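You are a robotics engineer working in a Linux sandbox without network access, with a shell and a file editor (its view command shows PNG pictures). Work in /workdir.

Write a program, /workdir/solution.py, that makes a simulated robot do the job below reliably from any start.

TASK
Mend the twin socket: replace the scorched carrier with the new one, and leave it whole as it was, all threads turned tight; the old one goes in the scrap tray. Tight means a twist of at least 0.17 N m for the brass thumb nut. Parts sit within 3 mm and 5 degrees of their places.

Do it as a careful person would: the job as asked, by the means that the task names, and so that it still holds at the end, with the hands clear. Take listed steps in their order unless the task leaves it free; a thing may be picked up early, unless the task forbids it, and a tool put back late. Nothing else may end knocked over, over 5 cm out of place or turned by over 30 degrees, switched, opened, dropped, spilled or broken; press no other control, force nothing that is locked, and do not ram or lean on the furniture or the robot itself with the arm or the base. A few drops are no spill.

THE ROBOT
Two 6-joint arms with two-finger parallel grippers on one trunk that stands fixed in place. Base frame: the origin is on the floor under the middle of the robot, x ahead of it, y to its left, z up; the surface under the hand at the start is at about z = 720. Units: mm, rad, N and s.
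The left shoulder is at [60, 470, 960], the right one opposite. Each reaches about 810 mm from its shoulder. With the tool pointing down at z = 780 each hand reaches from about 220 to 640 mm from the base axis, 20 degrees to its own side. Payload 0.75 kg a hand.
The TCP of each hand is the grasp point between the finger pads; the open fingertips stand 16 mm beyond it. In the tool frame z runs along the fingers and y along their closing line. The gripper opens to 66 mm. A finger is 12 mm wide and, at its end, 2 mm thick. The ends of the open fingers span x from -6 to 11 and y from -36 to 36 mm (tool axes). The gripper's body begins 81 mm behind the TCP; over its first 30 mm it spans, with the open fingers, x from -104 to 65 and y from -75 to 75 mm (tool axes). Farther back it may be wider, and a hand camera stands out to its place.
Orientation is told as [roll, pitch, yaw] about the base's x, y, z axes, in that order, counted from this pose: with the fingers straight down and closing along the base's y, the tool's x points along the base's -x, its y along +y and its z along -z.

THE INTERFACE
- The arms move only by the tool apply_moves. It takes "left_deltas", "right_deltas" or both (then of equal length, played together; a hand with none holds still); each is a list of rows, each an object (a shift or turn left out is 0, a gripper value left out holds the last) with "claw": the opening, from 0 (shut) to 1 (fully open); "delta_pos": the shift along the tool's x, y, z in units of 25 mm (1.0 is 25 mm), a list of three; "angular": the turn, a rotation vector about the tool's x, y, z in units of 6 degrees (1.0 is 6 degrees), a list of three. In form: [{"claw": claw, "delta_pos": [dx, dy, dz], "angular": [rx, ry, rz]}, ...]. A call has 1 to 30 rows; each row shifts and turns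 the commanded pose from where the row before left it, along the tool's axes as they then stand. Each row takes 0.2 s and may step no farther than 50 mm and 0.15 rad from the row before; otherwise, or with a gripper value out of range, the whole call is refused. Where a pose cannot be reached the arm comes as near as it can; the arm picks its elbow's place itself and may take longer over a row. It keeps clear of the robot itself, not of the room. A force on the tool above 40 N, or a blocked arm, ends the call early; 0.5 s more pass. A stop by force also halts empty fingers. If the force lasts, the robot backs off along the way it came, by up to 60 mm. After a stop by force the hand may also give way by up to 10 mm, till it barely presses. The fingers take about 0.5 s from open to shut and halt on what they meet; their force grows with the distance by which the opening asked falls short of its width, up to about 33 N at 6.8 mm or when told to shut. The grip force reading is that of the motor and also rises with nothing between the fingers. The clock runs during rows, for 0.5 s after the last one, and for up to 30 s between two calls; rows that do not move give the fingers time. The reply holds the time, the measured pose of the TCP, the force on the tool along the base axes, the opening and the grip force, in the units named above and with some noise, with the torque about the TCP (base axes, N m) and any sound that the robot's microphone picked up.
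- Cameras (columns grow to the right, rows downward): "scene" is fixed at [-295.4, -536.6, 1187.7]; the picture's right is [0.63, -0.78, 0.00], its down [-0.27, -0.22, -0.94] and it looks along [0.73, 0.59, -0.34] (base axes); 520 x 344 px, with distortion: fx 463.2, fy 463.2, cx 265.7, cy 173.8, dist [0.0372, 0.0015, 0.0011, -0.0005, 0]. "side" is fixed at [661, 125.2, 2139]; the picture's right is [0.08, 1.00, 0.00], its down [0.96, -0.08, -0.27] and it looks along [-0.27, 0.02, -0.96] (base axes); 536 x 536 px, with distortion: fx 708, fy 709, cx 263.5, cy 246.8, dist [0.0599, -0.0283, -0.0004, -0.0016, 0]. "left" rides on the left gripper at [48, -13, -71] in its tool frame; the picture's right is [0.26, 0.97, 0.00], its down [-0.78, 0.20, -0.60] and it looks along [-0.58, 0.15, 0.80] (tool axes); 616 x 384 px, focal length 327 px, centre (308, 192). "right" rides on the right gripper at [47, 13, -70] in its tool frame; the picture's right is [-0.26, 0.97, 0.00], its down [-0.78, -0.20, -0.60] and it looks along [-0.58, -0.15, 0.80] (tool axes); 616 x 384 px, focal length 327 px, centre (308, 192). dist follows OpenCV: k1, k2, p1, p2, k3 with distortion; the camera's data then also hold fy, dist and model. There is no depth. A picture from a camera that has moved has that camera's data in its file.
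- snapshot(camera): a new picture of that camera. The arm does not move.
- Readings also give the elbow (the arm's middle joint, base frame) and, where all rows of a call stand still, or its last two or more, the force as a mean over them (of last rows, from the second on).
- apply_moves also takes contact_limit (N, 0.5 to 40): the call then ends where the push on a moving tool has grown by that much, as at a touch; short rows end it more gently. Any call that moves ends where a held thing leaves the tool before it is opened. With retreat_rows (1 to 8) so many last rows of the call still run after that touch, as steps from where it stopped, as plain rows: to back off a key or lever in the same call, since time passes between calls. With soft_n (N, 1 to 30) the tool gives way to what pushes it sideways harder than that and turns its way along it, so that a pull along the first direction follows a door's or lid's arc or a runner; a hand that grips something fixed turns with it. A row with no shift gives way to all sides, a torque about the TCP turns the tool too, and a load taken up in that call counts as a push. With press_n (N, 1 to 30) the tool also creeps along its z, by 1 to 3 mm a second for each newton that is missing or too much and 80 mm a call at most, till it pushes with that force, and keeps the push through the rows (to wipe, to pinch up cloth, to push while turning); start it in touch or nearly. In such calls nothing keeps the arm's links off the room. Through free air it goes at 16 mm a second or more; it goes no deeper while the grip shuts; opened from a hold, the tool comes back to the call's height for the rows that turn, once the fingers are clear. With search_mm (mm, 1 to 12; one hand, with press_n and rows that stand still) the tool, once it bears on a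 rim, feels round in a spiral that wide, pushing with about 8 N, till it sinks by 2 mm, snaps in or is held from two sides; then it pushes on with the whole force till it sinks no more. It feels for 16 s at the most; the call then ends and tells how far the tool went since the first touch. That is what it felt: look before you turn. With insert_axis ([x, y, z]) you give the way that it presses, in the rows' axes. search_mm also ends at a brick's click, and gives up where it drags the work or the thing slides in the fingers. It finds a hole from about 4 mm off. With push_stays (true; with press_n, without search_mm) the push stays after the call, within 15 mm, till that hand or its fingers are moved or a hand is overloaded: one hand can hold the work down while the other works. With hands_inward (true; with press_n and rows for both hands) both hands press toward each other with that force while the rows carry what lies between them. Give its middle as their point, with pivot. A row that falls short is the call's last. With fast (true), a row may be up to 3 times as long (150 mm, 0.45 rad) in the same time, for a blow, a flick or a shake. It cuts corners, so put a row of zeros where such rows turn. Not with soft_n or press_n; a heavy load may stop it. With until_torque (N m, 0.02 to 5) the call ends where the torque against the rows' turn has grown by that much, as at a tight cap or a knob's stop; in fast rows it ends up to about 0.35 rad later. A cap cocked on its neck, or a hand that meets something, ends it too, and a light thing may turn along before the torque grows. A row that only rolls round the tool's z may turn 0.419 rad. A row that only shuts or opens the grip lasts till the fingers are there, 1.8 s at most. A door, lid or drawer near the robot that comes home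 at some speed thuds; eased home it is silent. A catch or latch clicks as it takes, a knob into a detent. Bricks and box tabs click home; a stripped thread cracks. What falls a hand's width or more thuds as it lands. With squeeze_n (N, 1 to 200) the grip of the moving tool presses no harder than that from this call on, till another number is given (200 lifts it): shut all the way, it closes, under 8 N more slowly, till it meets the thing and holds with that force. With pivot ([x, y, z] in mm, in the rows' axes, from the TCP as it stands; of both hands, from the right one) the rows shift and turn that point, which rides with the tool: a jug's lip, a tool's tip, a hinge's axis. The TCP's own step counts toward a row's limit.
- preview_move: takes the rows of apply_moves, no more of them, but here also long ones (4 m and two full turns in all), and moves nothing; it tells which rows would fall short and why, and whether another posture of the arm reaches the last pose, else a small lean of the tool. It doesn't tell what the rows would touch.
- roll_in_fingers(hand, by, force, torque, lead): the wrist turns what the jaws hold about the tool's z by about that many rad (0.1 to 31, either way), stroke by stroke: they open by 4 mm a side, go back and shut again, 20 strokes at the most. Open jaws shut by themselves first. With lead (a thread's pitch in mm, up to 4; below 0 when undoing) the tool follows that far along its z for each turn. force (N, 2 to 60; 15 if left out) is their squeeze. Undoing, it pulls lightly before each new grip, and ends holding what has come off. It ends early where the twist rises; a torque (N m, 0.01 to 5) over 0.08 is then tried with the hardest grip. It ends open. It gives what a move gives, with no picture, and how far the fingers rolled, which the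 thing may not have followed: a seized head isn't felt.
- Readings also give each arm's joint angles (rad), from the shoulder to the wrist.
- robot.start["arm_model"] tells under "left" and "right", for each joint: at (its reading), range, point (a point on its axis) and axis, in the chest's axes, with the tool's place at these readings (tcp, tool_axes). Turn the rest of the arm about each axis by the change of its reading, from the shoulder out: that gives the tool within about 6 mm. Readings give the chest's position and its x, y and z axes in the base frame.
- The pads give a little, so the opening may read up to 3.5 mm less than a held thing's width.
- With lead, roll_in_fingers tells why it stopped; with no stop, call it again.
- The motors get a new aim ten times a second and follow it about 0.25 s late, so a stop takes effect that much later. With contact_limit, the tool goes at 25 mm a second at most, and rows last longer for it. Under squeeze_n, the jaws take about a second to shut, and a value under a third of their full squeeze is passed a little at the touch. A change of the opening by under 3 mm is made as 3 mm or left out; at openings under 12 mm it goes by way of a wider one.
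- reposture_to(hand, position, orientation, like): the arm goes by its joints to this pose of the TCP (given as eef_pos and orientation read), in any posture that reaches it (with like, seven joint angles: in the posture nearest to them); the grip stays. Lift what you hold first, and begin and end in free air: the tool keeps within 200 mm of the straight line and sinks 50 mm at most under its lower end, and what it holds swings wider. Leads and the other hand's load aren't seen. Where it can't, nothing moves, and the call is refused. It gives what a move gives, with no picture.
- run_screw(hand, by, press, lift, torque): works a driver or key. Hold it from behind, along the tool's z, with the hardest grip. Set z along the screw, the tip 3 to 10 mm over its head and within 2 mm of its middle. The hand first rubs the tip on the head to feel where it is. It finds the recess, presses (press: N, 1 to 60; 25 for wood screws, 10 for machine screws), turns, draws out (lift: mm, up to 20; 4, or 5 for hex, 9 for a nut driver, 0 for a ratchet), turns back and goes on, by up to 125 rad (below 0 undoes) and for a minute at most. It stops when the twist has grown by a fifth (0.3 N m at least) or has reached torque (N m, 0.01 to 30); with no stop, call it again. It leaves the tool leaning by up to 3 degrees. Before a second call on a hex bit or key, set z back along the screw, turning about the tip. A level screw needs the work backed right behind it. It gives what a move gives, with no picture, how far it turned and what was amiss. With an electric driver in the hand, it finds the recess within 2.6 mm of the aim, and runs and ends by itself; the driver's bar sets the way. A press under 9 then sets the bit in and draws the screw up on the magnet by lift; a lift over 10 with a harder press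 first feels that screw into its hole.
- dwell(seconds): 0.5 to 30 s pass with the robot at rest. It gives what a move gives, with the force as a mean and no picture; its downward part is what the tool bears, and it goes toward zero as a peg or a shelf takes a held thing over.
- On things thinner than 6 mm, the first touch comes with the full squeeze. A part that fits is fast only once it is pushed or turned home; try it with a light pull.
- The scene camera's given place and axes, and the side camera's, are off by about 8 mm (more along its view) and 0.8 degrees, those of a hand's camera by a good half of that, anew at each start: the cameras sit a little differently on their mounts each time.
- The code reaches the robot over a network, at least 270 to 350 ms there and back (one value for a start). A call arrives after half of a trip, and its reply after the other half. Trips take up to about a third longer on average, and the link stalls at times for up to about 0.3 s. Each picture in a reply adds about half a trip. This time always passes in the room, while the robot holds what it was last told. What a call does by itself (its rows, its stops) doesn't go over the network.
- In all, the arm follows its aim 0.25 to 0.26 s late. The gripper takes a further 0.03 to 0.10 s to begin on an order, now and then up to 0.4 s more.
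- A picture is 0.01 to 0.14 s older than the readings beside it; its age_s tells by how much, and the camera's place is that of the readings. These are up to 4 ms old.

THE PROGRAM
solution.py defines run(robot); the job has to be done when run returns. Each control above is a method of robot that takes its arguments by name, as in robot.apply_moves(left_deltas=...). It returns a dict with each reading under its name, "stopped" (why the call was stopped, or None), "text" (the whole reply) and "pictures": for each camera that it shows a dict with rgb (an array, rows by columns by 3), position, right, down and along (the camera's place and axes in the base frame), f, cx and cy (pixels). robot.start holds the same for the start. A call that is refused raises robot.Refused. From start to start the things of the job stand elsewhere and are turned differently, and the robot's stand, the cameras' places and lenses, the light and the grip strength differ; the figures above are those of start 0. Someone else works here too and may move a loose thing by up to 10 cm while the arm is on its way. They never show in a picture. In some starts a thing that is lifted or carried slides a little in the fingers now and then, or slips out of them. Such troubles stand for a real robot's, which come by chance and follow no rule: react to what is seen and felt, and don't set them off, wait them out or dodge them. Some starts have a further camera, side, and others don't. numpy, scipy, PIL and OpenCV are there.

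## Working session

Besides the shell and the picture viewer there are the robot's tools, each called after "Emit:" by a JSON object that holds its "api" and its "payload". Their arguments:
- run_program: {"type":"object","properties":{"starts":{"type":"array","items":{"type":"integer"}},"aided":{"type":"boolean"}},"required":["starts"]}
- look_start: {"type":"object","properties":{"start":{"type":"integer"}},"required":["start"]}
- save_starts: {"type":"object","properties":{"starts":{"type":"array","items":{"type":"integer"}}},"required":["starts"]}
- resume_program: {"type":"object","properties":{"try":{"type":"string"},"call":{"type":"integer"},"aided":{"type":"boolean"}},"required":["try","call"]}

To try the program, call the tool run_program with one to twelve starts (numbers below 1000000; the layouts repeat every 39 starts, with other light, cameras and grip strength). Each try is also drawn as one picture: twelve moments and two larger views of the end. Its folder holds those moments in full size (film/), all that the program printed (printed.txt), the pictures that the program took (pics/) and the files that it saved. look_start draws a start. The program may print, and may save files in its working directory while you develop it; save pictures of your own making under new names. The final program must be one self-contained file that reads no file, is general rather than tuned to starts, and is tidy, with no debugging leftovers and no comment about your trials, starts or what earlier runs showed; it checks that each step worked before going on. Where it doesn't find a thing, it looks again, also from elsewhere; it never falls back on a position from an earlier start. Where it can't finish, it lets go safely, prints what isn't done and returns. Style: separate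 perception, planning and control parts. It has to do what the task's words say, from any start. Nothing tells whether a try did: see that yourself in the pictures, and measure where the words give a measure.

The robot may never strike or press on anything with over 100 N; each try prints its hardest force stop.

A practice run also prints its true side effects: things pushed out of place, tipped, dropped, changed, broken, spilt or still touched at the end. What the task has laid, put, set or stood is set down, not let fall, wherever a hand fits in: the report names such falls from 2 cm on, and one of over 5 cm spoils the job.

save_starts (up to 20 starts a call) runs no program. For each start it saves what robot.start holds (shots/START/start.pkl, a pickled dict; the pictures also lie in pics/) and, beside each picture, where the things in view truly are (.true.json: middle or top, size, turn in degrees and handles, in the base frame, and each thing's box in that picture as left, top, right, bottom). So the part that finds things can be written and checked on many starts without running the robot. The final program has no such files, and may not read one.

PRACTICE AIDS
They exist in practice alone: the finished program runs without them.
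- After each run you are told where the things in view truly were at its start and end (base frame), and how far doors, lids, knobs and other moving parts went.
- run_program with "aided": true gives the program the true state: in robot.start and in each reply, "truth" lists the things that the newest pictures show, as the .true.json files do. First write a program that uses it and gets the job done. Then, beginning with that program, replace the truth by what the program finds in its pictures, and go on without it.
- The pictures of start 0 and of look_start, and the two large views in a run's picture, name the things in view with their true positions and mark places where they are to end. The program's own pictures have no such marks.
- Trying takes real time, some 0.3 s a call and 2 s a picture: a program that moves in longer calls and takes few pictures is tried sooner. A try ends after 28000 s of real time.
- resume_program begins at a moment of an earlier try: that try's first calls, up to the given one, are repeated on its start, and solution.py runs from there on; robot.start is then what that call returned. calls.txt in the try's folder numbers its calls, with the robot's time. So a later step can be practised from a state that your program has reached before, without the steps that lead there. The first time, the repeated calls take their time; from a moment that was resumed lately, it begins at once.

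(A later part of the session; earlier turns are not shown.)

```bash
cd /workdir; ls -R runs | head -40; cut -c1-420 runs/003_start0/printed.txt; cat runs/003_start0/calls.txt | head -30
```

```text
runs:
003_start0

runs/003_start0:
calls.txt
film
film.png
log.pkl
pics
printed.txt
solution.py

runs/003_start0/film:
00_0s.png
01_0s.png
02_7s.png
03_7s.png
04_7s.png
05_12s.png
06_12s.png
07_19s.png
08_19s.png
09_19s.png
10_23s.png
11_23s.png

runs/003_start0/pics:
000_left.json
000_left.png
000_right.json
000_right.png
000_scene.json
000_scene.png
000_side.json
000_side.png
008_left.json
008_left.png
/workdir/runs/003_start0 True
['Refused', 'start']
dict_keys(['stopped', 'text', 'time_s', 'left_eef_pos', 'left_orientation', 'left_ft_force', 'left_moment', 'left_gripper_width', 'left_gripper_force', 'left_joint angles', 'left_elbow', 'right_eef_pos', 'right_orientation', 'right_ft_force', 'right_moment', 'right_gripper_width', 'right_gripper_force', 'right_joint angles', 'right_elbow', 'chest position', 'chest axes', 'truth', 'pictures', 'arm_model'])
[{'name': 'socket block', 'centre': [429.0, 2.0, 757.0], 'size': [200.0, 100.0, 74.0], 'yaw': -96.0, 'tilt': 0, 'foot_top_z': [720.0, 794.0]}, {'name': 'new carrier', 'centre': [295.0, 258.0, 733.0], 'size': [72.0, 42.0, 17.0], 'yaw': -101.0, 'tilt': 6, 'foot_top_z': [720.0, 745.0]}, {'name': 'socket cover', 'centre': [429.0, 2.0, 760.0], 'size': [152.0, 58.0, 40.0], 'yaw': -96.0, 'tilt': 0, 'foot_top_z': [740.0, 780
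start 0.0 [343.9, 83.2, 976.2] [0.01, 0.007, 0.0] [-0.4, 0.4, -0.8] [-0.01, -0.02, 0.01] 65.9 None ['scene', 'right', 'left', 'side']
zero 0.9 [343.9, 83.3, 976.2] [0.01, 0.007, 0.0] [3.1, -4.4, 1.4] [0.1, 0.1, 0.03] 65.9 None []
time_s: 0.9
left_eef_pos: [343.9, 83.3, 976.2]
left_orientation: [0.01, 0.007, 0.0]
left_ft_force: [3.1, -4.4, 1.4]
left_mean force: [3.29, -3.53, 1.72]
left_moment: [0.1, 0.1, 0.03]
left_gripper_width: 65.9
left_gripper_force: 0.1
left_joint angles: [0.939, 0.449, 0.0, 1.216, 0.0, 1.489, 0.937]
left_elbow: [169.1, 321.9, 1204.2]
right_eef_pos: [354.5, -222.6, 1058.4]
right_orientation: [-0.007, 0.007, 0.0]
right_ft_force: [-2.2, -1.1, -2.6]
right_mean force: [-2.0, -1.81, -2.11]
right_moment: [0.14, -0.12, 0.02]
right_gripper_width: 65.9
right_gripper_force: 0.0
right_joint angles: [0.698, 0.093, 0.0, 1.463, 0.0, 1.597, 0.698]
right_elbow: [126.1, -414.0, 1252.9]
left joints allow a turn about the tool's z of: [3.84, -2.094]
chest position: [-0.0, 0.1, 960.0]
chest axes: [[1.0, 0.0, 0.0], [0.0, 1.0, 0.0], [0.0, 0.0, 1.0]]
dict_keys(['stopped', 'text', 'time_s', 'left_eef_pos', 'left_orientation', 'left_ft_force', 'left_mean force', 'left_moment', 'left_gripper_width', 'left_gripper_force', 'left_joint angles', 'left_elbow', 'right_eef_pos', 'right_orientation', 'right_ft_force', 'right_mean force', 'right_moment', 'right_gripper_width', 'right_gripper_force', 'right_joint angles', 'right_elbow', "left joints allow a turn about the too
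zero 2.0 [343.8, 83.3, 976.1] [0.012, 0.007, 0.0] [2.9, -4.5, 1.3] [0.1, 0.12, 0.0] 65.9 None []
x+50 3.3 [391.4, 84.0, 979.2] [0.003, 0.002, 0.0] [-12.4, 14.3, -5.1] [-0.16, -0.15, 0.04] 65.9 None []
y-50 4.6 [394.8, 34.7, 978.8] [0.003, 0.002, -0.002] [-14.9, 18.9, -6.9] [-0.17, -0.13, -0.02] 65.9 None []
z-100 6.5 [393.9, 33.0, 873.7] [0.014, 0.008, 0.0] [8.4, -9.9, 2.3] [0.19, 0.17, -0.03] 65.9 None []
dwell 8.4 [393.9, 33.1, 872.9] [0.014, 0.01, -0.002] [7.4, -9.8, 2.3] [0.2, 0.18, -0.01] 65.9 None []
time_s: 8.4
left_eef_pos: [393.9, 33.1, 872.9]
left_orientation: [0.014, 0.01, -0.002]
left_ft_force: [7.4, -9.8, 2.3]
left_mean force: [8.1, -10.02, 2.0]
left_moment: [0.2, 0.18, -0.01]
left_gripper_width: 65.9
left_gripper_force: 0.1
left_joint angles: [0.918, 0.808, 0.0, 0.937, 0.0, 1.415, 0.916]
left_elbow: [217.0, 264.9, 1124.1]
right_eef_pos: [354.6, -222.6, 1058.6]
right_orientation: [-0.007, 0.007, 0.0]
right_ft_force: [0.0, -1.2, -0.4]
right_mean force: [-0.81, -0.83, -0.75]
right_moment: [0.05, -0.1, 0.0]
right_gripper_width: 65.9
right_gripper_force: 0.1
right_joint angles: [0.698, 0.093, 0.0, 1.463, 0.0, 1.599, 0.698]
right_elbow: [126.9, -413.9, 1253.1]
chest position: [-0.0, 0.1, 960.0]
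chest axes: [[1.0, 0.0, 0.0], [0.0, 1.0, 0.0], [0.0, 0.0, 1.0]]
taken
dict_keys(['stopped', 'text', 'taken', 'truth', 'pictures'])
x-1 10.1 [393.3, 33.7, 871.0] [0.015, 0.01, -0.002] [8.9, -11.7, 2.1] [0.23, 0.19, -0.04] 65.9 None []
x-1 11.2 [392.3, 33.8, 870.0] [0.017, 0.012, 0.0] [10.2, -12.9, 1.2] [0.24, 0.18, 0.01] 65.9 None []
x-1 12.3 [390.7, 34.3, 867.1] [0.021, 0.013, 0.0] [10.0, -14.8, 0.5] [0.23, 0.18, -0.03] 65.9 None []
x-1 13.4 [389.7, 35.5, 864.2] [0.026, 0.018, 0.0] [12.3, -15.7, 0.5] [0.23, 0.15, 0.0] 65.9 None []
x-1 14.5 [388.6, 35.9, 862.8] [0.028, 0.019, 0.0] [13.9, -17.1, -0.7] [0.23, 0.21, -0.05] 65.9 None []
claw 15.8 [388.2, 36.2, 863.1] [0.03, 0.021, 0.0] [2.4, -3.6, -3.4] [-0.24, -0.19, -0.05] 25.9 None []
claw 17.1 [388.1, 36.4, 863.5] [0.03, 0.021, 0.0] [4.5, -5.8, -3.9] [-0.2, -0.14, -0.04] 0.0 None []
claw 18.6 [388.1, 36.3, 863.8] [0.028, 0.019, -0.002] [4.9, -6.2, -3.0] [-0.18, -0.12, -0.02] 65.9 None []
{'stopped': None, 'text': 'every row is in reach', 'every row is in reach': '', 'truth': [{'name': 'socket block', 'centre': [429.0, 2.0, 757.0], 'size': [200.0, 100.0, 74.0], 'yaw': -96.0, 'tilt': 0, 'foot_top_z': [720.0, 794.0]}, {'name': 'new carrier', 'centre': [295.0, 258.0, 733.0], 'size': [72.0, 42.0, 17.0], 'yaw': -101.0, 'tilt': 6, 'foot_top_z': [720.0, 745.0]}, {'name': 'socket cover', 'centre': [429.0, 2.0
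{'stopped': None, 'text': 'left hand would fall short: row 1 (row 1: joint 2 at its end (1 is at the shoulder); short by 928.0 mm and 0.0 rad; no clear posture reaches the last pose from here)', 'left hand would fall short': 'row 1 (row 1: joint 2 at its end (1 is at the shoulder); short by 928.0 mm and 0.0 rad; no clear posture reaches the last pose from here)', 'truth': [{'name': 'socket block', 'centre': [429.0, 2
rot 21.3 [387.6, 35.8, 864.3] [0.021, -0.028, 1.56] [7.2, -9.6, -1.5] [0.07, -0.03, -0.01] 65.9 None []
rot 22.6 [387.3, 35.6, 864.5] [0.005, -0.035, 2.128] [7.1, -10.0, -1.1] [0.07, 0.04, 0.02] 65.9 None []
1 0.9 s apply_moves
2 2.0 s apply_moves
3 3.3 s apply_moves
4 4.6 s apply_moves
5 6.5 s apply_moves
6 8.4 s dwell
7 8.8 s snapshot
8 10.1 s apply_moves
9 11.2 s apply_moves
10 12.3 s apply_moves
11 13.4 s apply_moves
12 14.5 s apply_moves
13 15.8 s apply_moves
14 17.1 s apply_moves
15 18.6 s apply_moves
16 19.0 s preview_move
17 19.4 s preview_move
18 21.3 s apply_moves
19 22.6 s apply_moves
```

```bash
cd /workdir; cat > solution.py <<'E'
import numpy as np, pickle, time, os
from scipy.spatial.transform import Rotation as Rot
R0=np.diag([-1.,1,-1])
def pose(r,h):
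    return np.array(r[h+'_eef_pos']), Rot.from_euler('xyz',r[h+'_orientation']).as_matrix()@R0
LOG=[]
def run(robot):
    r=robot.start
    last=[np.array(r['left_eef_pos'])]
    def show(r,tag):
        LOG.append((tag,r))
        p=np.array(r['left_eef_pos'])
        print('%-10s'%tag,r['time_s'],p,(p-last[0]).round(1),r['left_orientation'],r['left_ft_force'],r['stopped'],r['left_joint angles'])
        last[0]=p
    def mv(rows,tag,**k):
        show(robot.apply_moves(left_deltas=rows,**k),tag)
    show(r,'start')
    mv([{'delta_pos':[-.5,-.5,1]}]*4,'go')
    for i in range(4): mv([{}],'zero')
    for i in range(6): mv([{'delta_pos':[0.0004,0,0]}],'tiny')
    for i in range(6): mv([{'delta_pos':[0,0,-0.04]}],'up1')
    for i in range(6): mv([{'delta_pos':[0,0,0.04]}],'dn1')
    mv([{'delta_pos':[0,0,-1]}],'up25')
    for i in range(4): mv([{'delta_pos':[0.0004,0,0]}],'tiny')
    for i in range(6): mv([{'delta_pos':[-0.04,0,0]}],'x+1')
    for i in range(6): mv([{'delta_pos':[0.04,0,0]}],'x-1')
    for i in range(6): mv([{'delta_pos':[0,0.04,0]}],'y+1')
    for i in range(6): mv([{'delta_pos':[0,-0.04,0]}],'y-1')
    for i in range(4): mv([{'delta_pos':[0,0.12,0]}]+[{}]*6,'y+3 w')
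    for i in range(4): mv([{'delta_pos':[0,-0.12,0]}]+[{}]*6,'y-3 w')
    mv([{'delta_pos':[0,0,1]}],'dn25')
    for i in range(3): show(robot.dwell(seconds=2),'dwell')
    for i in range(3):
        mv([{'delta_pos':[0,0,-1]}]*2,'up50')
        mv([{'delta_pos':[0,0,1]}]*2,'dn50')
    for i in range(3):
        mv([{'delta_pos':[0,0,-1]}]*2+[{'delta_pos':[0,0,1]}]*2,'updn')
    for i in range(3):
        mv([{'delta_pos':[0,0,-.2]}],'up5 cl',contact_limit=10)
    for i in range(3):
        mv([{'delta_pos':[0,0,.2]}],'dn5 cl',contact_limit=10)
    pickle.dump(LOG,open('log.pkl','wb'))
E
```

```text
(no output)
```

Emit:
{"api": "run_program", "payload": {"starts": [0]}}

```text
start 0: the program ran to its end; ended at 107 s after 79 calls; force stops 0; side effects: none; picture: runs/004_start0/film.png
truly, at the start (base frame, mm): socket block middle [429.0, 2.0, 757.0], turned -96.0 degrees; new carrier middle [295.0, 258.0, 733.0], turned -101.0 degrees; socket cover middle [429.0, 2.0, 760.0], turned -96.0 degrees; contact bar middle [419.0, 3.0, 758.0], turned -96.0 degrees; contact bar middle [438.0, 1.0, 758.0], turned -96.0 degrees; brass thumb nut middle [435.0, 62.0, 786.0], turned -96.0 degrees; brass thumb nut middle [422.0, -57.0, 786.0], turned -96.0 degrees; scrap tray top [331.0, -231.0, 724.0], turned -93.0 degrees; clothes peg middle [310.0, -20.0, 725.0], turned -85.0 degrees; scrap tray middle [331.0, -231.0, 734.0], turned -93.0 degrees; spares board middle [358.0, 323.0, 723.0], turned -104.0 degrees; cream plug of the power strip middle [585.0, -85.0, 743.0], turned -139.0 degrees; leaflet middle [633.0, 353.0, 853.0], turned -96.0 degrees
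truly, at the end (base frame, mm): socket block middle [429.0, 2.0, 757.0], turned -96.0 degrees; new carrier middle [295.0, 258.0, 733.0], turned -101.0 degrees; socket cover middle [429.0, 2.0, 760.0], turned -96.0 degrees; contact bar middle [419.0, 3.0, 758.0], turned -96.0 degrees; contact bar middle [438.0, 1.0, 758.0], turned -96.0 degrees; brass thumb nut middle [435.0, 62.0, 786.0], turned -96.0 degrees; brass thumb nut middle [422.0, -57.0, 786.0], turned -96.0 degrees; scrap tray top [331.0, -231.0, 724.0], turned -93.0 degrees; clothes peg middle [310.0, -20.0, 725.0], turned -85.0 degrees; cream plug of the power strip middle [585.0, -85.0, 743.0], turned -139.0 degrees; scrap tray middle [331.0, -231.0, 734.0], turned -93.0 degrees; spares board middle [358.0, 323.0, 723.0], turned -104.0 degrees; leaflet middle [633.0, 353.0, 853.0], turned -96.0 degrees; tool drawer middle [303.0, -256.0, 606.0], slid to 0.0 (shut 0.0, open 260.0)
truly, parts that move: tool drawer slides from 0 (shut) to 260 (open) mm: 0 at the start, 0 to 0 on the way, 0 at the end
  36.  911.4] [-1.9  2.3 32.9] [0.03, 0.021, 0.0] [-2.7, 3.1, -5.6] None [0.92, 0.784, 0.0, 0.853, 0.0, 1.543, 0.918]
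dn50       90.9 [393.2  33.9 879.7] [  2.   -2.1 -31.7] [0.007, 0.004, -0.002] [5.3, -6.8, 3.6] None [0.92, 0.787, 0.0, 0.951, -0.002, 1.41, 0.918]
up50       92.2 [391.7  35.7 912.9] [-1.5  1.8 33.2] [0.028, 0.019, 0.0] [-3.8, 4.7, -6.0] None [0.92, 0.784, 0.0, 0.848, -0.002, 1.545, 0.918]
dn50       93.5 [393.   34.  879.7] [  1.3  -1.7 -33.2] [0.007, 0.004, -0.002] [5.4, -7.2, 3.2] None [0.92, 0.787, 0.0, 0.951, -0.002, 1.412, 0.918]
updn       95.2 [395.1  31.2 885.9] [ 2.1 -2.8  6.2] [-0.002, -0.004, -0.002] [1.8, -2.6, 4.9] None [0.92, 0.787, 0.0, 0.93, -0.002, 1.421, 0.918]
updn       96.9 [394.1  32.2 882.8] [-1.   1.  -3.1] [0.002, 0.0, -0.001] [3.5, -5.2, 4.0] None [0.92, 0.787, 0.0, 0.939, -0.002, 1.417, 0.918]
updn       98.6 [394.5  31.9 884.4] [ 0.4 -0.3  1.6] [0.0, -0.002, -0.001] [2.0, -3.4, 3.7] None [0.92, 0.787, 0.0, 0.934, -0.002, 1.419, 0.918]
up5 cl     99.6 [394.   32.7 883.8] [-0.5  0.8 -0.6] [0.004, 0.002, -0.001] [-3.2, 3.9, -0.3] None [0.92, 0.787, 0.0, 0.937, -0.002, 1.422, 0.918]
up5 cl     101.2 [392.7  34.3 884. ] [-1.3  1.6  0.2] [0.012, 0.009, 0.0] [-6.9, 8.7, -2.0] stopped in row 1 (left hand): the force on the tool changed by as much as was asked; the commanded pose now lies on the row's line, as far along as the tool got [0.918, 0.787, 0.0, 0.935, -0.002, 1.435, 0.918]
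up5 cl     102.2 [392.5  34.4 886.4] [-0.2  0.1  2.4] [0.016, 0.011, 0.0] [-9.5, 11.6, -3.9] None [0.918, 0.787, 0.0, 0.929, -0.002, 1.445, 0.918]
dn5 cl     103.7 [393.   33.9 886.3] [ 0.5 -0.5 -0.1] [0.012, 0.007, 0.0] [-10.2, 13.2, -3.2] stopped in row 1 (left hand): the force on the tool changed by as much as was asked; the commanded pose now lies on the row's line, as far along as the tool got [0.918, 0.787, 0.0, 0.929, -0.002, 1.44, 0.918]
dn5 cl     105.2 [392.7  34.5 885.3] [-0.3  0.6 -1. ] [0.014, 0.009, 0.0] [-9.8, 12.0, -4.6] stopped in row 1 (left hand): the force on the tool changed by as much as was asked; the commanded pose now lies on the row's line, as far along as the tool got [0.918, 0.787, 0.0, 0.932, -0.002, 1.438, 0.918]
dn5 cl     106.8 [392.8  34.6 883.6] [ 0.1  0.1 -1.7] [0.012, 0.009, 0.0] [-8.0, 10.3, -3.2] stopped in row 1 (left hand): the force on the tool changed by as much as was asked; the commanded pose now lies on the row's line, as far along as the tool got [0.918, 0.789, 0.0, 0.937, -0.002, 1.431, 0.918]
```

```bash
cd /workdir; cat $(ls -d runs/* | tail -1)/printed.txt
```

```text
start      0.0 [343.9  83.2 976.2] [0. 0. 0.] [0.01, 0.007, 0.0] [-0.4, 0.4, -0.8] None [0.939, 0.449, 0.0, 1.216, 0.0, 1.489, 0.937]
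go         1.5 [389.7  36.3 879.6] [ 45.8 -46.9 -96.6] [0.009, 0.005, 0.0] [-12.1, 14.5, 0.5] None [0.922, 0.771, 0.0, 0.981, 0.0, 1.401, 0.92]
zero       2.6 [390.4  35.8 879.2] [ 0.7 -0.5 -0.4] [0.009, 0.005, 0.0] [-11.6, 14.7, 0.3] None [0.922, 0.775, 0.0, 0.976, 0.0, 1.4, 0.92]
zero       3.7 [390.6  35.6 879.2] [ 0.2 -0.2  0. ] [0.007, 0.004, 0.0] [-9.4, 12.7, 0.8] None [0.92, 0.775, 0.0, 0.976, 0.0, 1.4, 0.92]
zero       4.8 [390.8  35.5 879.3] [ 0.2 -0.1  0.1] [0.007, 0.004, 0.0] [-10.0, 12.1, 0.7] None [0.92, 0.775, 0.0, 0.974, 0.0, 1.4, 0.92]
zero       6.0 [390.9  35.4 879.3] [ 0.1 -0.1  0. ] [0.007, 0.004, 0.0] [-8.8, 11.5, 0.9] None [0.92, 0.775, 0.0, 0.974, 0.0, 1.4, 0.92]
tiny       7.0 [391.1  35.3 879.5] [ 0.2 -0.1  0.2] [0.007, 0.004, 0.0] [-8.3, 9.7, 1.2] None [0.92, 0.777, 0.0, 0.974, 0.0, 1.4, 0.92]
tiny       8.2 [391.2  35.2 879.4] [ 0.1 -0.1 -0.1] [0.005, 0.004, 0.0] [-7.9, 9.2, 1.2] None [0.92, 0.777, 0.0, 0.972, 0.0, 1.4, 0.92]
tiny       9.2 [391.4  35.2 879.4] [0.2 0.  0. ] [0.005, 0.004, 0.0] [-7.2, 9.1, 0.9] None [0.92, 0.777, 0.0, 0.972, 0.0, 1.4, 0.92]
tiny       10.4 [391.5  35.1 879.3] [ 0.1 -0.1 -0.1] [0.005, 0.002, 0.0] [-6.7, 6.6, 1.4] None [0.92, 0.777, 0.0, 0.972, 0.0, 1.4, 0.92]
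tiny       11.5 [391.6  35.1 879.3] [0.1 0.  0. ] [0.005, 0.002, 0.0] [-5.9, 7.8, 0.6] None [0.92, 0.777, 0.0, 0.972, 0.0, 1.4, 0.92]
tiny       12.6 [391.6  35.1 879.2] [ 0.   0.  -0.1] [0.005, 0.002, 0.002] [-5.3, 6.5, 0.8] None [0.92, 0.777, 0.0, 0.97, 0.0, 1.4, 0.92]
up1        13.7 [391.9  34.6 880. ] [ 0.3 -0.5  0.8] [0.003, 0.002, 0.002] [-13.1, 15.4, -0.9] None [0.92, 0.778, 0.0, 0.969, 0.0, 1.4, 0.92]
up1        14.8 [392.7  34.2 881.5] [ 0.8 -0.4  1.5] [0.003, 0.0, 0.0] [-13.9, 18.1, -1.5] None [0.92, 0.778, 0.0, 0.962, 0.0, 1.405, 0.92]
up1        15.8 [392.6  34.4 881.8] [-0.1  0.2  0.3] [0.005, 0.002, 0.0] [-13.0, 15.7, -2.0] None [0.92, 0.778, 0.0, 0.96, 0.0, 1.408, 0.92]
up1        16.9 [392.5  34.6 882. ] [-0.1  0.2  0.2] [0.007, 0.003, 0.0] [-9.9, 13.2, -2.0] None [0.92, 0.778, 0.0, 0.958, 0.0, 1.41, 0.92]
up1        18.0 [392.4  34.3 884.1] [-0.1 -0.3  2.1] [0.005, 0.003, 0.0] [-12.0, 16.5, -2.9] None [0.92, 0.778, 0.0, 0.951, 0.0, 1.417, 0.92]
up1        19.1 [392.4  34.2 884.2] [ 0.  -0.1  0.1] [0.005, 0.003, 0.0] [-7.7, 10.3, -1.4] None [0.92, 0.78, 0.0, 0.951, 0.0, 1.417, 0.92]
dn1        20.2 [392.5  34.2 884.2] [0.1 0.  0. ] [0.005, 0.003, 0.0] [-5.9, 7.5, 0.2] None [0.92, 0.78, 0.0, 0.951, 0.0, 1.419, 0.92]
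dn1        21.4 [392.5  34.2 884.1] [ 0.   0.  -0.1] [0.005, 0.003, 0.0] [-2.0, 2.5, 1.6] None [0.92, 0.78, 0.0, 0.949, 0.0, 1.419, 0.92]
dn1        22.6 [392.8  33.9 883.9] [ 0.3 -0.3 -0.2] [0.005, 0.002, 0.0] [-0.7, 0.2, 2.4] None [0.92, 0.78, 0.0, 0.949, 0.0, 1.417, 0.92]
dn1        23.7 [393.1  33.9 883.9] [0.3 0.  0. ] [0.003, 0.002, 0.0] [-2.5, 2.5, 3.3] None [0.92, 0.78, 0.0, 0.949, 0.0, 1.414, 0.92]
dn1        24.7 [393.1  33.9 883.7] [ 0.   0.  -0.2] [0.003, 0.002, 0.0] [-4.9, 6.6, 1.5] None [0.92, 0.78, 0.0, 0.951, 0.0, 1.414, 0.92]
dn1        25.8 [393.4  33.5 883.5] [ 0.3 -0.4 -0.2] [0.002, 0.0, 0.0] [-3.3, 4.1, 3.3] None [0.92, 0.782, 0.0, 0.949, 0.0, 1.412, 0.92]
up25       26.9 [391.9  35.1 894.2] [-1.5  1.6 10.7] [0.017, 0.011, 0.0] [-7.9, 9.8, -4.2] None [0.92, 0.78, 0.0, 0.916, 0.0, 1.466, 0.92]
tiny       28.0 [391.7  35.3 895.1] [-0.2  0.2  0.9] [0.017, 0.011, 0.0] [-7.2, 10.4, -3.5] None [0.92, 0.78, 0.0, 0.913, 0.0, 1.47, 0.92]
tiny       29.1 [391.8  35.2 895.4] [ 0.1 -0.1  0.3] [0.016, 0.011, 0.0] [-6.4, 9.0, -2.7] None [0.92, 0.78, 0.0, 0.913, 0.0, 1.47, 0.92]
tiny       30.2 [392.   35.1 895.6] [ 0.2 -0.1  0.2] [0.016, 0.011, 0.0] [-6.6, 8.3, -2.9] None [0.92, 0.78, 0.0, 0.911, 0.0, 1.47, 0.92]
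tiny       31.4 [392.1  35.  895.8] [ 0.1 -0.1  0.2] [0.016, 0.011, 0.0] [-5.2, 6.7, -3.4] None [0.92, 0.78, 0.0, 0.911, 0.0, 1.47, 0.92]
x+1        32.5 [392.7  34.1 898.4] [ 0.6 -0.9  2.6] [0.012, 0.007, 0.0] [-10.8, 12.7, -3.6] None [0.92, 0.78, 0.0, 0.902, 0.0, 1.473, 0.92]
x+1        33.6 [393.6  34.  900.2] [ 0.9 -0.1  1.8] [0.011, 0.007, 0.0] [-11.1, 13.4, -3.0] None [0.918, 0.78, 0.0, 0.897, 0.0, 1.478, 0.918]
x+1        34.7 [394.3  34.  900.9] [0.7 0.  0.7] [0.009, 0.005, 0.0] [-11.7, 14.7, -3.0] None [0.916, 0.78, 0.0, 0.894, 0.0, 1.478, 0.916]
x+1        35.8 [395.7  33.8 903.8] [ 1.4 -0.2  2.9] [0.007, 0.004, 0.0] [-14.2, 16.7, -2.5] None [0.916, 0.78, 0.0, 0.885, 0.0, 1.484, 0.915]
x+1        36.9 [396.7  33.3 905.2] [ 1.  -0.5  1.4] [0.003, 0.002, 0.0] [-14.3, 18.0, -3.3] None [0.915, 0.78, 0.0, 0.88, 0.0, 1.487, 0.915]
x+1        37.9 [397.8  32.7 905.6] [ 1.1 -0.6  0.4] [0.003, 0.0, 0.0] [-14.4, 18.5, -3.3] None [0.913, 0.785, 0.0, 0.867, 0.0, 1.492, 0.913]
x-1        39.0 [397.9  32.6 905.6] [ 0.1 -0.1  0. ] [0.003, 0.0, 0.0] [-3.1, 3.0, 1.6] None [0.913, 0.787, 0.0, 0.866, 0.0, 1.492, 0.913]
x-1        40.1 [397.7  32.8 904.2] [-0.2  0.2 -1.4] [0.005, 0.002, 0.0] [5.2, -6.4, 3.2] None [0.913, 0.787, 0.0, 0.869, 0.0, 1.491, 0.913]
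x-1        41.2 [397.6  33.  903.8] [-0.1  0.2 -0.4] [0.005, 0.002, 0.0] [4.7, -6.1, 3.6] None [0.913, 0.787, 0.0, 0.871, 0.0, 1.489, 0.913]
x-1        42.3 [396.7  33.9 900.1] [-0.9  0.9 -3.7] [0.01, 0.005, 0.0] [7.7, -8.2, 4.1] None [0.913, 0.787, 0.0, 0.881, 0.0, 1.484, 0.913]
x-1        43.4 [395.4  34.  898.2] [-1.3  0.1 -1.9] [0.013, 0.007, 0.0] [6.8, -9.5, 3.3] None [0.915, 0.787, 0.0, 0.887, 0.0, 1.48, 0.915]
x-1        44.5 [393.7  34.9 894.7] [-1.7  0.9 -3.5] [0.018, 0.012, 0.0] [10.2, -12.9, 2.6] None [0.916, 0.789, 0.0, 0.899, 0.0, 1.477, 0.916]
y+1        45.6 [393.6  35.  894.6] [-0.1  0.1 -0.1] [0.018, 0.012, 0.0] [7.6, -9.0, 0.3] None [0.918, 0.787, 0.0, 0.901, 0.0, 1.475, 0.916]
y+1        46.7 [392.7  36.  892.3] [-0.9  1.  -2.3] [0.021, 0.016, 0.0] [12.2, -14.1, 1.7] None [0.918, 0.787, 0.0, 0.908, 0.0, 1.473, 0.916]
y+1        47.8 [392.6  36.3 891.3] [-0.1  0.3 -1. ] [0.023, 0.016, 0.0] [11.1, -16.6, 1.4] None [0.918, 0.787, 0.0, 0.913, 0.0, 1.47, 0.916]
y+1        48.9 [392.5  37.  890.3] [-0.1  0.7 -1. ] [0.025, 0.018, 0.0] [12.0, -16.3, 1.1] None [0.916, 0.787, 0.0, 0.916, 0.0, 1.468, 0.916]
y+1        50.0 [391.9  39.  885.8] [-0.6  2.  -4.5] [0.03, 0.021, 0.0] [13.8, -19.4, -0.7] None [0.915, 0.787, 0.0, 0.932, 0.0, 1.461, 0.915]
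y+1        51.1 [392.1  39.5 885.6] [ 0.2  0.5 -0.2] [0.031, 0.021, 0.0] [14.7, -19.4, -0.4] None [0.915, 0.787, 0.0, 0.934, 0.0, 1.459, 0.913]
y-1        52.2 [392.1  39.6 885.7] [0.  0.1 0.1] [0.03, 0.021, 0.0] [6.2, -9.7, -3.5] None [0.915, 0.785, 0.0, 0.934, 0.0, 1.459, 0.913]
y-1        53.3 [392.3  39.5 886.9] [ 0.2 -0.1  1.2] [0.028, 0.021, 0.0] [-3.0, 4.9, -5.7] None [0.915, 0.785, 0.0, 0.932, 0.0, 1.461, 0.913]
y-1        54.4 [392.9  38.5 888.8] [ 0.6 -1.   1.9] [0.024, 0.017, 0.0] [-4.7, 6.8, -4.6] None [0.915, 0.784, 0.0, 0.927, 0.0, 1.461, 0.913]
y-1        55.5 [393.8  37.3 892.3] [ 0.9 -1.2  3.5] [0.021, 0.014, 0.0] [-6.7, 9.5, -3.8] None [0.915, 0.784, 0.0, 0.915, 0.0, 1.468, 0.913]
y-1        56.6 [393.9  36.4 894.9] [ 0.1 -0.9  2.6] [0.017, 0.012, 0.0] [-7.6, 10.6, -4.3] None [0.915, 0.784, 0.0, 0.908, 0.0, 1.473, 0.915]
y-1        57.6 [394.3  35.1 897.3] [ 0.4 -1.3  2.4] [0.014, 0.009, 0.0] [-8.1, 13.3, -3.3] None [0.916, 0.784, 0.0, 0.899, 0.0, 1.477, 0.915]
y+3 w      60.0 [393.3  36.1 894.5] [-1.   1.  -2.8] [0.019, 0.012, 0.0] [9.9, -12.0, 1.5] None [0.916, 0.784, 0.0, 0.908, 0.0, 1.473, 0.915]
y+3 w      62.3 [392.7  39.2 889.3] [-0.6  3.1 -5.2] [0.026, 0.02, 0.0] [12.9, -17.0, -0.3] None [0.913, 0.784, 0.0, 0.927, 0.0, 1.464, 0.913]
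y+3 w      64.6 [392.   43.2 886.1] [-0.7  4.  -3.2] [0.032, 0.023, 0.0] [14.3, -18.7, 0.0] None [0.911, 0.775, 0.0, 0.953, 0.0, 1.454, 0.909]
y+3 w      66.9 [391.4  46.1 886.4] [-0.6  2.9  0.3] [0.032, 0.023, 0.0] [12.9, -19.4, 0.0] None [0.908, 0.763, 0.0, 0.976, 0.0, 1.443, 0.908]
y-3 w      69.2 [392.4  44.9 888.8] [ 1.  -1.2  2.4] [0.026, 0.019, 0.0] [-2.4, 5.0, -5.3] None [0.908, 0.761, 0.0, 0.969, 0.0, 1.445, 0.908]
y-3 w      71.5 [392.7  41.4 894.4] [ 0.3 -3.5  5.6] [0.019, 0.012, 0.0] [-6.0, 8.9, -4.8] None [0.911, 0.761, 0.0, 0.951, 0.0, 1.454, 0.909]
y-3 w      73.8 [394.   37.8 902.1] [ 1.3 -3.6  7.7] [0.007, 0.004, 0.0] [-10.2, 13.9, -2.7] None [0.913, 0.761, 0.0, 0.925, 0.0, 1.464, 0.911]
y-3 w      76.1 [393.4  34.5 905.1] [-0.6 -3.3  3. ] [0.004, 0.002, 0.0] [-12.5, 16.9, -1.6] None [0.918, 0.764, 0.0, 0.906, 0.0, 1.473, 0.916]
dn25       77.2 [394.9  32.3 884. ] [  1.5  -2.2 -21.1] [-0.002, -0.004, -0.002] [1.8, -2.2, 4.3] None [0.918, 0.785, 0.0, 0.941, 0.0, 1.412, 0.916]
dwell      80.0 [394.5  33.  881.7] [-0.4  0.7 -2.3] [0.0, -0.002, -0.002] [2.1, -1.9, 4.0] None [0.918, 0.785, 0.0, 0.948, -0.002, 1.408, 0.916]
dwell      82.9 [394.   32.8 880.8] [-0.5 -0.2 -0.9] [0.002, 0.0, -0.002] [0.4, -0.6, 2.8] None [0.918, 0.787, 0.0, 0.948, -0.002, 1.408, 0.916]
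dwell      85.8 [393.8  32.9 880. ] [-0.2  0.1 -0.8] [0.004, 0.0, -0.002] [-1.0, 2.0, 2.5] None [0.918, 0.787, 0.0, 0.949, -0.002, 1.408, 0.916]
up50       87.1 [392.2  34.7 913.7] [-1.6  1.8 33.7] [0.024, 0.018, -0.002] [-3.9, 7.0, -5.0] None [0.92, 0.784, 0.0, 0.845, -0.002, 1.545, 0.916]
dn50       88.4 [393.1  33.7 878.5] [  0.9  -1.  -35.2] [0.007, 0.004, -0.002] [5.4, -6.9, 3.3] None [0.92, 0.787, 0.0, 0.955, -0.002, 1.407, 0.918]
up50       89.7 [391.2  36.  911.4] [-1.9  2.3 32.9] [0.03, 0.021, 0.0] [-2.7, 3.1, -5.6] None [0.92, 0.784, 0.0, 0.853, 0.0, 1.543, 0.918]
dn50       90.9 [393.2  33.9 879.7] [  2.   -2.1 -31.7] [0.007, 0.004, -0.002] [5.3, -6.8, 3.6] None [0.92, 0.787, 0.0, 0.951, -0.002, 1.41, 0.918]
up50       92.2 [391.7  35.7 912.9] [-1.5  1.8 33.2] [0.028, 0.019, 0.0] [-3.8, 4.7, -6.0] None [0.92, 0.784, 0.0, 0.848, -0.002, 1.545, 0.918]
dn50       93.5 [393.   34.  879.7] [  1.3  -1.7 -33.2] [0.007, 0.004, -0.002] [5.4, -7.2, 3.2] None [0.92, 0.787, 0.0, 0.951, -0.002, 1.412, 0.918]
updn       95.2 [395.1  31.2 885.9] [ 2.1 -2.8  6.2] [-0.002, -0.004, -0.002] [1.8, -2.6, 4.9] None [0.92, 0.787, 0.0, 0.93, -0.002, 1.421, 0.918]
updn       96.9 [394.1  32.2 882.8] [-1.   1.  -3.1] [0.002, 0.0, -0.001] [3.5, -5.2, 4.0] None [0.92, 0.787, 0.0, 0.939, -0.002, 1.417, 0.918]
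updn       98.6 [394.5  31.9 884.4] [ 0.4 -0.3  1.6] [0.0, -0.002, -0.001] [2.0, -3.4, 3.7] None [0.92, 0.787, 0.0, 0.934, -0.002, 1.419, 0.918]
up5 cl     99.6 [394.   32.7 883.8] [-0.5  0.8 -0.6] [0.004, 0.002, -0.001] [-3.2, 3.9, -0.3] None [0.92, 0.787, 0.0, 0.937, -0.002, 1.422, 0.918]
up5 cl     101.2 [392.7  34.3 884. ] [-1.3  1.6  0.2] [0.012, 0.009, 0.0] [-6.9, 8.7, -2.0] stopped in row 1 (left hand): the force on the tool changed by as much as was asked; the commanded pose now lies on the row's line, as far along as the tool got [0.918, 0.787, 0.0, 0.935, -0.002, 1.435, 0.918]
up5 cl     102.2 [392.5  34.4 886.4] [-0.2  0.1  2.4] [0.016, 0.011, 0.0] [-9.5, 11.6, -3.9] None [0.918, 0.787, 0.0, 0.929, -0.002, 1.445, 0.918]
dn5 cl     103.7 [393.   33.9 886.3] [ 0.5 -0.5 -0.1] [0.012, 0.007, 0.0] [-10.2, 13.2, -3.2] stopped in row 1 (left hand): the force on the tool changed by as much as was asked; the commanded pose now lies on the row's line, as far along as the tool got [0.918, 0.787, 0.0, 0.929, -0.002, 1.44, 0.918]
dn5 cl     105.2 [392.7  34.5 885.3] [-0.3  0.6 -1. ] [0.014, 0.009, 0.0] [-9.8, 12.0, -4.6] stopped in row 1 (left hand): the force on the tool changed by as much as was asked; the commanded pose now lies on the row's line, as far along as the tool got [0.918, 0.787, 0.0, 0.932, -0.002, 1.438, 0.918]
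dn5 cl     106.8 [392.8  34.6 883.6] [ 0.1  0.1 -1.7] [0.012, 0.009, 0.0] [-8.0, 10.3, -3.2] stopped in row 1 (left hand): the force on the tool changed by as much as was asked; the commanded pose now lies on the row's line, as far along as the tool got [0.918, 0.789, 0.0, 0.937, -0.002, 1.431, 0.918]
```

```bash
cd /workdir; cat > tools/reach.py <<'E'
import json,glob,numpy as np
for s in range(39):
    th={}
    for f in glob.glob(f'shots/{s}/pics/*.true.json'):
        for t in json.load(open(f))['things']:
            if 'centre' in t: th[(t['name'],tuple(t['centre']))]=t
    g=lambda n:[t for k,t in sorted(th.items(),key=lambda kv:-kv[0][1][1]) if k[0]==n]
    L=np.array([60,470]);R=np.array([60,-470])
    d=lambda t:'%3d/%3d'%(np.linalg.norm(t['centre'][:2]-L),np.linalg.norm(t['centre'][:2]-R))
    b=g('socket block')[0]
    lf=g('leaflet');ls=''
    if lf:
        l=lf[0];a=np.radians(l['yaw']);u=np.array([np.cos(a),np.sin(a)]);v=np.array([-u[1],u[0]])
        rel=lambda p:np.array([(np.array(p[:2])-l['centre'][:2])@u,(np.array(p[:2])-l['centre'][:2])@v])
        dist=lambda p:np.linalg.norm(np.maximum(np.abs(rel(p))-[210,96],0))
        ls='leaf: nut %d carrier %d'%(dist(g('brass thumb nut')[0]['centre']),dist(g('new carrier')[0]['centre']))
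    print(s,b['centre'][:2],'sock',d(b),'nuts',*[d(n) for n in g('brass thumb nut')],'new',d(g('new carrier')[0]),'tray',d(g('scrap tray')[0]),ls)
E
python3 tools/reach.py
```

```text
0 [429.0, 2.0] sock 595/599 nuts 554/650 639/549 new 316/764 tray 751/361 leaf: nut 122 carrier 230
1 [449.0, 162.0] sock 496/742 nuts 463/794 532/690 new 297/1019 tray 633/396 leaf: nut 87 carrier 184
2 [423.0, 219.0] sock 441/778 nuts 428/837 460/719 new 289/932 tray 616/473 leaf: nut 103 carrier 195
3 [526.0, 327.0] sock 487/923 nuts 467/971 512/874 new 267/970 tray 677/543 leaf: nut 101 carrier 297
4 [463.0, -90.0] sock 689/553 nuts 640/594 741/517 new 269/853 tray 697/341 
5 [451.0, -31.0] sock 635/587 nuts 586/630 687/548 new 251/841 tray 855/357 
6 [433.0, 10.0] sock 592/607 nuts 544/654 642/564 new 222/869 tray 654/375 leaf: nut 125 carrier 191
7 [381.0, 194.0] sock 423/737 nuts 374/783 474/694 new 296/901 tray 703/484 leaf: nut 160 carrier 187
8 [475.0, 188.0] sock 501/777 nuts 465/825 542/731 new 303/962 tray 607/535 leaf: nut 104 carrier 225
9 [467.0, 342.0] sock 426/908 nuts 413/962 447/854 new 274/830 tray 708/363 leaf: nut 117 carrier 266
10 [470.0, 224.0] sock 478/806 nuts 448/857 513/756 new 268/867 tray 609/471 leaf: nut 76 carrier 238
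11 [425.0, 185.0] sock 463/749 nuts 421/798 508/703 new 277/968 tray 614/445 leaf: nut 124 carrier 203
12 [404.0, 238.0] sock 414/787 nuts 387/842 448/731 new 325/930 tray 670/514 leaf: nut 138 carrier 192
13 [508.0, 183.0] sock 532/791 nuts 513/847 556/736 new 291/971 tray 659/441 
14 [537.0, 198.0] sock 549/820 nuts 527/873 577/769 new 355/756 tray 781/449 leaf: nut 74 carrier 287
15 [414.0, 113.0] sock 502/682 nuts 459/732 548/633 new 195/918 tray 645/405 leaf: nut 103 carrier 309
16 [474.0, 111.0] sock 547/713 nuts 499/753 597/675 new 350/865 tray 786/399 leaf: nut 121 carrier 194
17 [354.0, 243.0] sock 371/771 nuts 353/831 397/712 new 342/989 tray 663/539 leaf: nut 160 carrier 159
18 [489.0, 298.0] sock 462/879 nuts 440/931 490/829 new 368/1064 tray 724/593 leaf: nut 147 carrier 178
19 [579.0, 228.0] sock 572/869 nuts 533/905 615/836 new 332/885 tray 587/539 
20 [429.0, -10.0] sock 605/589 nuts 553/631 659/550 new 269/810 tray 626/408 
21 [416.0, 135.0] sock 488/701 nuts 457/759 524/646 new 201/880 tray 757/367 leaf: nut 73 carrier 258
22 [390.0, 81.0] sock 510/642 nuts 466/694 556/590 new 277/949 tray 554/456 leaf: nut 139 carrier 176
23 [446.0, 40.0] sock 577/639 nuts 530/685 626/597 new 299/755 tray 723/409 leaf: nut 131 carrier 303
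24 [480.0, 143.0] sock 532/743 nuts 487/784 580/704 new 306/917 tray 658/468 leaf: nut 119 carrier 148
25 [431.0, 138.0] sock 497/712 nuts 460/764 538/660 new 200/940 tray 628/450 leaf: nut 105 carrier 180
26 [274.0, 192.0] sock 350/695 nuts 299/750 403/642 new 251/965 tray 677/426 leaf: nut 176 carrier 157
27 [462.0, 76.0] sock 562/678 nuts 514/719 613/640 new 302/906 tray 710/412 leaf: nut 156 carrier 224
28 [382.0, 238.0] sock 396/777 nuts 368/834 431/721 new 285/938 tray 632/518 leaf: nut 101 carrier 169
29 [223.0, 104.0] sock 400/596 nuts 346/654 455/538 new 283/859 tray 731/381 leaf: nut 263 carrier 199
30 [533.0, 247.0] sock 522/858 nuts 520/916 531/799 new 369/1001 tray 702/500 
31 [460.0, 261.0] sock 451/833 nuts 434/890 474/777 new 254/1016 tray 638/485 leaf: nut 76 carrier 234
32 [521.0, 158.0] sock 556/779 nuts 520/825 596/734 new 339/853 tray 702/453 
33 [571.0, 165.0] sock 595/815 nuts 568/863 626/767 new 326/852 tray 713/480 
34 [439.0, 158.0] sock 490/733 nuts 462/789 524/679 new 320/760 tray 727/416 
35 [570.0, 274.0] sock 546/902 nuts 538/957 559/848 new 336/1047 tray 721/543 
36 [477.0, 68.0] sock 579/680 nuts 564/740 600/622 new 351/868 tray 640/397 
37 [525.0, 159.0] sock 559/782 nuts 533/834 588/731 new 350/939 tray 690/516 
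38 [387.0, 240.0] sock 399/781 nuts 374/838 432/724 new 232/910 tray 671/425 leaf: nut 129 carrier 250
```

```bash
cd /workdir; mkdir -p dev; cat > dev/kin.py <<'E'
import numpy as np
from scipy.spatial.transform import Rotation as Rot
R0=np.diag([-1.,1,-1])
def T_(R=np.eye(3),p=(0,0,0)):
    T=np.eye(4);T[:3,:3]=R;T[:3,3]=p;return T
def inv(T): return T_(T[:3,:3].T,-T[:3,:3].T@T[:3,3])
def rv(v): return Rot.from_rotvec(v).as_matrix()
def logR(R): return Rot.from_matrix(R).as_rotvec()
def pose(r,h):
    return T_(Rot.from_euler('xyz',r[h+'_orientation']).as_matrix()@R0,r[h+'_eef_pos'])
def euler(T): return Rot.from_matrix(T[:3,:3]@R0).as_euler('xyz')
def ortho(R):
    u,_,v=np.linalg.svd(R);return u@v
J6=[0,1,3,4,5,6]
class Kin:
    def __init__(s,start,h):
        m=start['arm_model'][h]
        C=np.array(start['chest axes']).T;c=np.array(start['chest position'])
        s.at=np.array(m['at'])[J6];s.range=np.array(m['range'])[J6]
        s.pt=np.array(m['point'])[J6]+c;s.ax=np.array(m['axis'])[J6];s.ax/=np.linalg.norm(s.ax,axis=1)[:,None]
        s.T0=T_(ortho(np.array(m['tool_axes']).T),np.array(m['tcp'])+c)
    def fk(s,q,jac=False):
        T=np.eye(4);P=[];A=[]
        for k in range(6):
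            P.append(T[:3,:3]@s.pt[k]+T[:3,3]);A.append(T[:3,:3]@s.ax[k])
            R=rv(s.ax[k]*(q[k]-s.at[k]));T=T@T_(R,s.pt[k]-R@s.pt[k])
        T=T@s.T0
        if not jac: return T
        A=np.array(A);P=np.array(P)
        return T,np.vstack([np.cross(A,T[:3,3]-P).T,A.T])
    def ik(s,T,q):
        q=np.array(q,float);W=np.array([1,1,1,200,200,200.])
        for _ in range(50):
            F,J=s.fk(q,True)
            e=np.r_[T[:3,3]-F[:3,3],logR(T[:3,:3]@F[:3,:3].T)]*W
            if np.abs(e).max()<1e-3:break
            J=J*W[:,None]
            d=np.linalg.solve(J.T@J+np.eye(6)*1,J.T@e)
            q+=d/max(1,np.abs(d).max()/.3)
        return q
E
cat > solution.py <<'E'
import sys; sys.path.insert(0,'/workdir/dev')
from kin import *
import pickle,time
np.set_printoptions(precision=1,suppress=True,linewidth=200)
def run(robot):
    r=robot.start;h='left';K=Kin(r,h)
    LOG=[]
    T=T_(R0,[350,170,900])
    t0=time.time()
    r=robot.reposture_to(hand=h,position=list(T[:3,3]),orientation=[0,0,0],like=r['left_joint angles'])
    print(r['text'])
    cmd=[T]
    q0=K.ik(T,np.array(r[h+'_joint angles'])[J6])
    def show(r,tag):
        q=np.array(r[h+'_joint angles'])[J6]
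        qm=K.ik(pose(r,h),q);qc=K.ik(cmd[0],q)
        F,J=K.fk(qm,True);J[:3]/=1000
        tau=J.T@np.r_[r[h+'_ft_force'],r[h+'_moment']]
        LOG.append((tag,r['time_s'],qc,q,qm,tau))
        print('%-6s %5.1f'%(tag,r['time_s']),'cmd',(qc-q0)*1e3,'q',(q-q0)*1e3,'tau',np.round(tau*10,1),'dp',pose(r,h)[:3,3]-cmd[0][:3,3])
    def go(T,tag,n=1,w=0):
        D=inv(cmd[0])@T
        rows=[];last=cmd[0]
        for i in range(1,n+1):
            N=cmd[0]@T_(rv(logR(D[:3,:3])*i/n),D[:3,3]*i/n);d=inv(last)@N;last=N
            rows.append({'delta_pos':list(d[:3,3]/25),'angular':list(logR(d[:3,:3])/np.radians(6))})
        r=robot.apply_moves(left_deltas=rows+[{}]*w);cmd[0]=T;show(r,tag)
    show(r,'rep')
    show(robot.dwell(seconds=30),'dwell')
    show(robot.dwell(seconds=30),'dwell')
    for j,st in enumerate([.005,.005,.008,.02,.015,.02]):
        for k in [1,2,3,4,5,4,3,2,1,0,-1,-2,-3,-4,-5,0]:
            q=q0.copy();q[j]+=k*st
            go(K.fk(q),'j%d'%j,n=1,w=1)
        show(robot.dwell(seconds=20),'dwell')
    pickle.dump(LOG,open('log.pkl','wb'))
    print('real',time.time()-t0)
E
```

```text
(no output)
```

Emit:
{"api": "run_program", "payload": {"starts": [0]}}

```text
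start 0: the program ran to its end; ended at 314 s after 105 calls; force stops 0; side effects: none; picture: runs/005_start0/film.png
truly, at the start (base frame, mm): socket block middle [429.0, 2.0, 757.0], turned -96.0 degrees; new carrier middle [295.0, 258.0, 733.0], turned -101.0 degrees; socket cover middle [429.0, 2.0, 760.0], turned -96.0 degrees; contact bar middle [419.0, 3.0, 758.0], turned -96.0 degrees; contact bar middle [438.0, 1.0, 758.0], turned -96.0 degrees; brass thumb nut middle [435.0, 62.0, 786.0], turned -96.0 degrees; brass thumb nut middle [422.0, -57.0, 786.0], turned -96.0 degrees; scrap tray top [331.0, -231.0, 724.0], turned -93.0 degrees; clothes peg middle [310.0, -20.0, 725.0], turned -85.0 degrees; scrap tray middle [331.0, -231.0, 734.0], turned -93.0 degrees; spares board middle [358.0, 323.0, 723.0], turned -104.0 degrees; cream plug of the power strip middle [585.0, -85.0, 743.0], turned -139.0 degrees; leaflet middle [633.0, 353.0, 853.0], turned -96.0 degrees
truly, at the end (base frame, mm): socket block middle [429.0, 2.0, 757.0], turned -96.0 degrees; new carrier middle [295.0, 258.0, 733.0], turned -101.0 degrees; socket cover middle [429.0, 2.0, 760.0], turned -96.0 degrees; contact bar middle [419.0, 3.0, 758.0], turned -96.0 degrees; contact bar middle [438.0, 1.0, 758.0], turned -96.0 degrees; brass thumb nut middle [435.0, 62.0, 786.0], turned -96.0 degrees; brass thumb nut middle [422.0, -57.0, 786.0], turned -96.0 degrees; scrap tray top [331.0, -231.0, 724.0], turned -93.0 degrees; spares board middle [358.0, 323.0, 723.0], turned -104.0 degrees; clothes peg middle [310.0, -20.0, 725.0], turned -85.0 degrees; scrap tray middle [331.0, -231.0, 734.0], turned -93.0 degrees; leaflet middle [633.0, 353.0, 853.0],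 turned -96.0 degrees; cream plug of the power strip middle [585.0, -85.0, 743.0], turned -139.0 degrees
71.9 cmd [ 0. -0.  0.  0. -0.  0.] q [-4.3 12.8 11.7  2.4 -6.5 -7.4] tau [ 1.7  0.6 -2.6  0.1 -2.7 -0.3] dp [-1.6  3.3 -8.6]
j5     273.2 cmd [-0. -0.  0.  0. -0. 20.] q [-3.3 12.8 11.7 -0.6 -5.5 15.6] tau [-2.1  6.2 18.3 -1.9  7.3 -0.2] dp [-1.7  3.6 -8.5]
j5     274.5 cmd [ 0. -0.  0.  0. -0. 40.] q [-3.3 12.8 11.7 -0.6 -1.5 29.6] tau [ 1.8 11.7 36.7 -0.7 17.9 -0.9] dp [-2.   3.8 -8.3]
j5     275.8 cmd [ 0. -0.  0.  0. -0. 60.] q [-3.3 12.8  9.7  1.4 -1.5 53.6] tau [-1.   7.6 30.8 -1.5 15.6 -0.5] dp [-1.9  3.4 -8.1]
j5     277.2 cmd [ 0. -0.  0.  0. -0. 80.] q [-3.3 12.8  7.7  1.4 -1.5 72.6] tau [ 2.2 12.3 34.  -0.4 15.8 -0.4] dp [-1.8  3.1 -8. ]
j5     278.5 cmd [  0.  -0.   0.   0.  -0. 100.] q [-3.3 12.8  7.7  2.4 -1.5 92.6] tau [ 0.8  5.8 13.9 -1.   6.  -0.6] dp [-1.7  2.9 -7.8]
j5     279.8 cmd [-0. -0.  0.  0. -0. 80.] q [-3.3 14.8  7.7  2.4 -1.5 78.6] tau [ 5.5 -0.  12.2  1.8  7.4  0. ] dp [-1.7  2.8 -7.8]
j5     281.0 cmd [-0. -0.  0. -0. -0. 60.] q [-3.3 14.8  7.7  2.4 -1.5 62.6] tau [ 0.3  5.  11.9 -0.3  5.   0.2] dp [-1.7  2.8 -7.7]
j5     282.3 cmd [ 0. -0.  0.  0. -0. 40.] q [-3.3 14.8  5.7  2.4 -1.5 36.6] tau [ 2.5  1.1 12.4  0.2  6.7 -0.5] dp [-1.6  2.7 -7.7]
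j5     283.6 cmd [-0. -0.  0. -0. -0. 20.] q [-3.3 14.8  5.7  2.4 -1.5 20.6] tau [ 1.3  4.6 13.2 -0.2  5.8 -0.2] dp [-1.6  2.6 -7.6]
j5     284.9 cmd [-0. -0.  0.  0. -0.  0.] q [-3.3 14.8  5.7  2.4 -1.5 -2.4] tau [ 1.1  2.3 10.4 -0.2  4.9 -0.3] dp [-1.5  2.6 -7.6]
j5     286.2 cmd [ -0.  -0.   0.  -0.  -0. -20.] q [ -3.3  14.8   5.7   2.4  -1.5 -19.4] tau [-1.6  2.5  9.5 -1.3  4.6  0. ] dp [-1.3  2.4 -7.5]
j5     287.5 cmd [  0.  -0.   0.   0.  -0. -40.] q [ -3.3  14.8   5.7   2.4  -1.5 -44.4] tau [ 2.1  0.8 12.2  0.5  8.9  0.2] dp [-1.3  2.3 -7.5]
j5     288.8 cmd [ -0.  -0.   0.  -0.  -0. -60.] q [ -3.3  14.8   5.7   2.4  -1.5 -57.4] tau [ -7.8  -9.7 -16.6  -3.8  -4.9  -0.1] dp [-1.3  2.3 -7.5]
j5     290.1 cmd [ -0.  -0.   0.   0.  -0. -80.] q [ -3.3  14.8   5.7   2.4  -1.5 -80.4] tau [ 3.4 -1.5 -3.9  0.3 -2.  -0.5] dp [-1.5  2.4 -7.7]
j5     291.4 cmd [  -0.   -0.    0.   -0.   -0. -100.] q [ -1.3  14.8   5.7  -0.6  -1.5 -96.4] tau [ -0.9  -6.9 -13.7   0.7  -5.5   0.4] dp [-1.3  2.7 -7.8]
j5     292.7 cmd [ 0. -0.  0.  0. -0. -0.] q [-1.3 14.8  7.7 -0.6 -1.5 -2.4] tau [ -0.3  -4.6 -13.5  -1.1  -7.   -0.5] dp [-1.7  2.5 -7.9]
dwell  313.6 cmd [ 0. -0.  0. -0. -0.  0.] q [ 0.7 14.8  9.7  1.4 -1.5 -0.4] tau [-3.1  2.9  3.4 -2.   1.1 -0.1] dp [-2.6  2.5 -8.5]
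real 178.21878242492676
```

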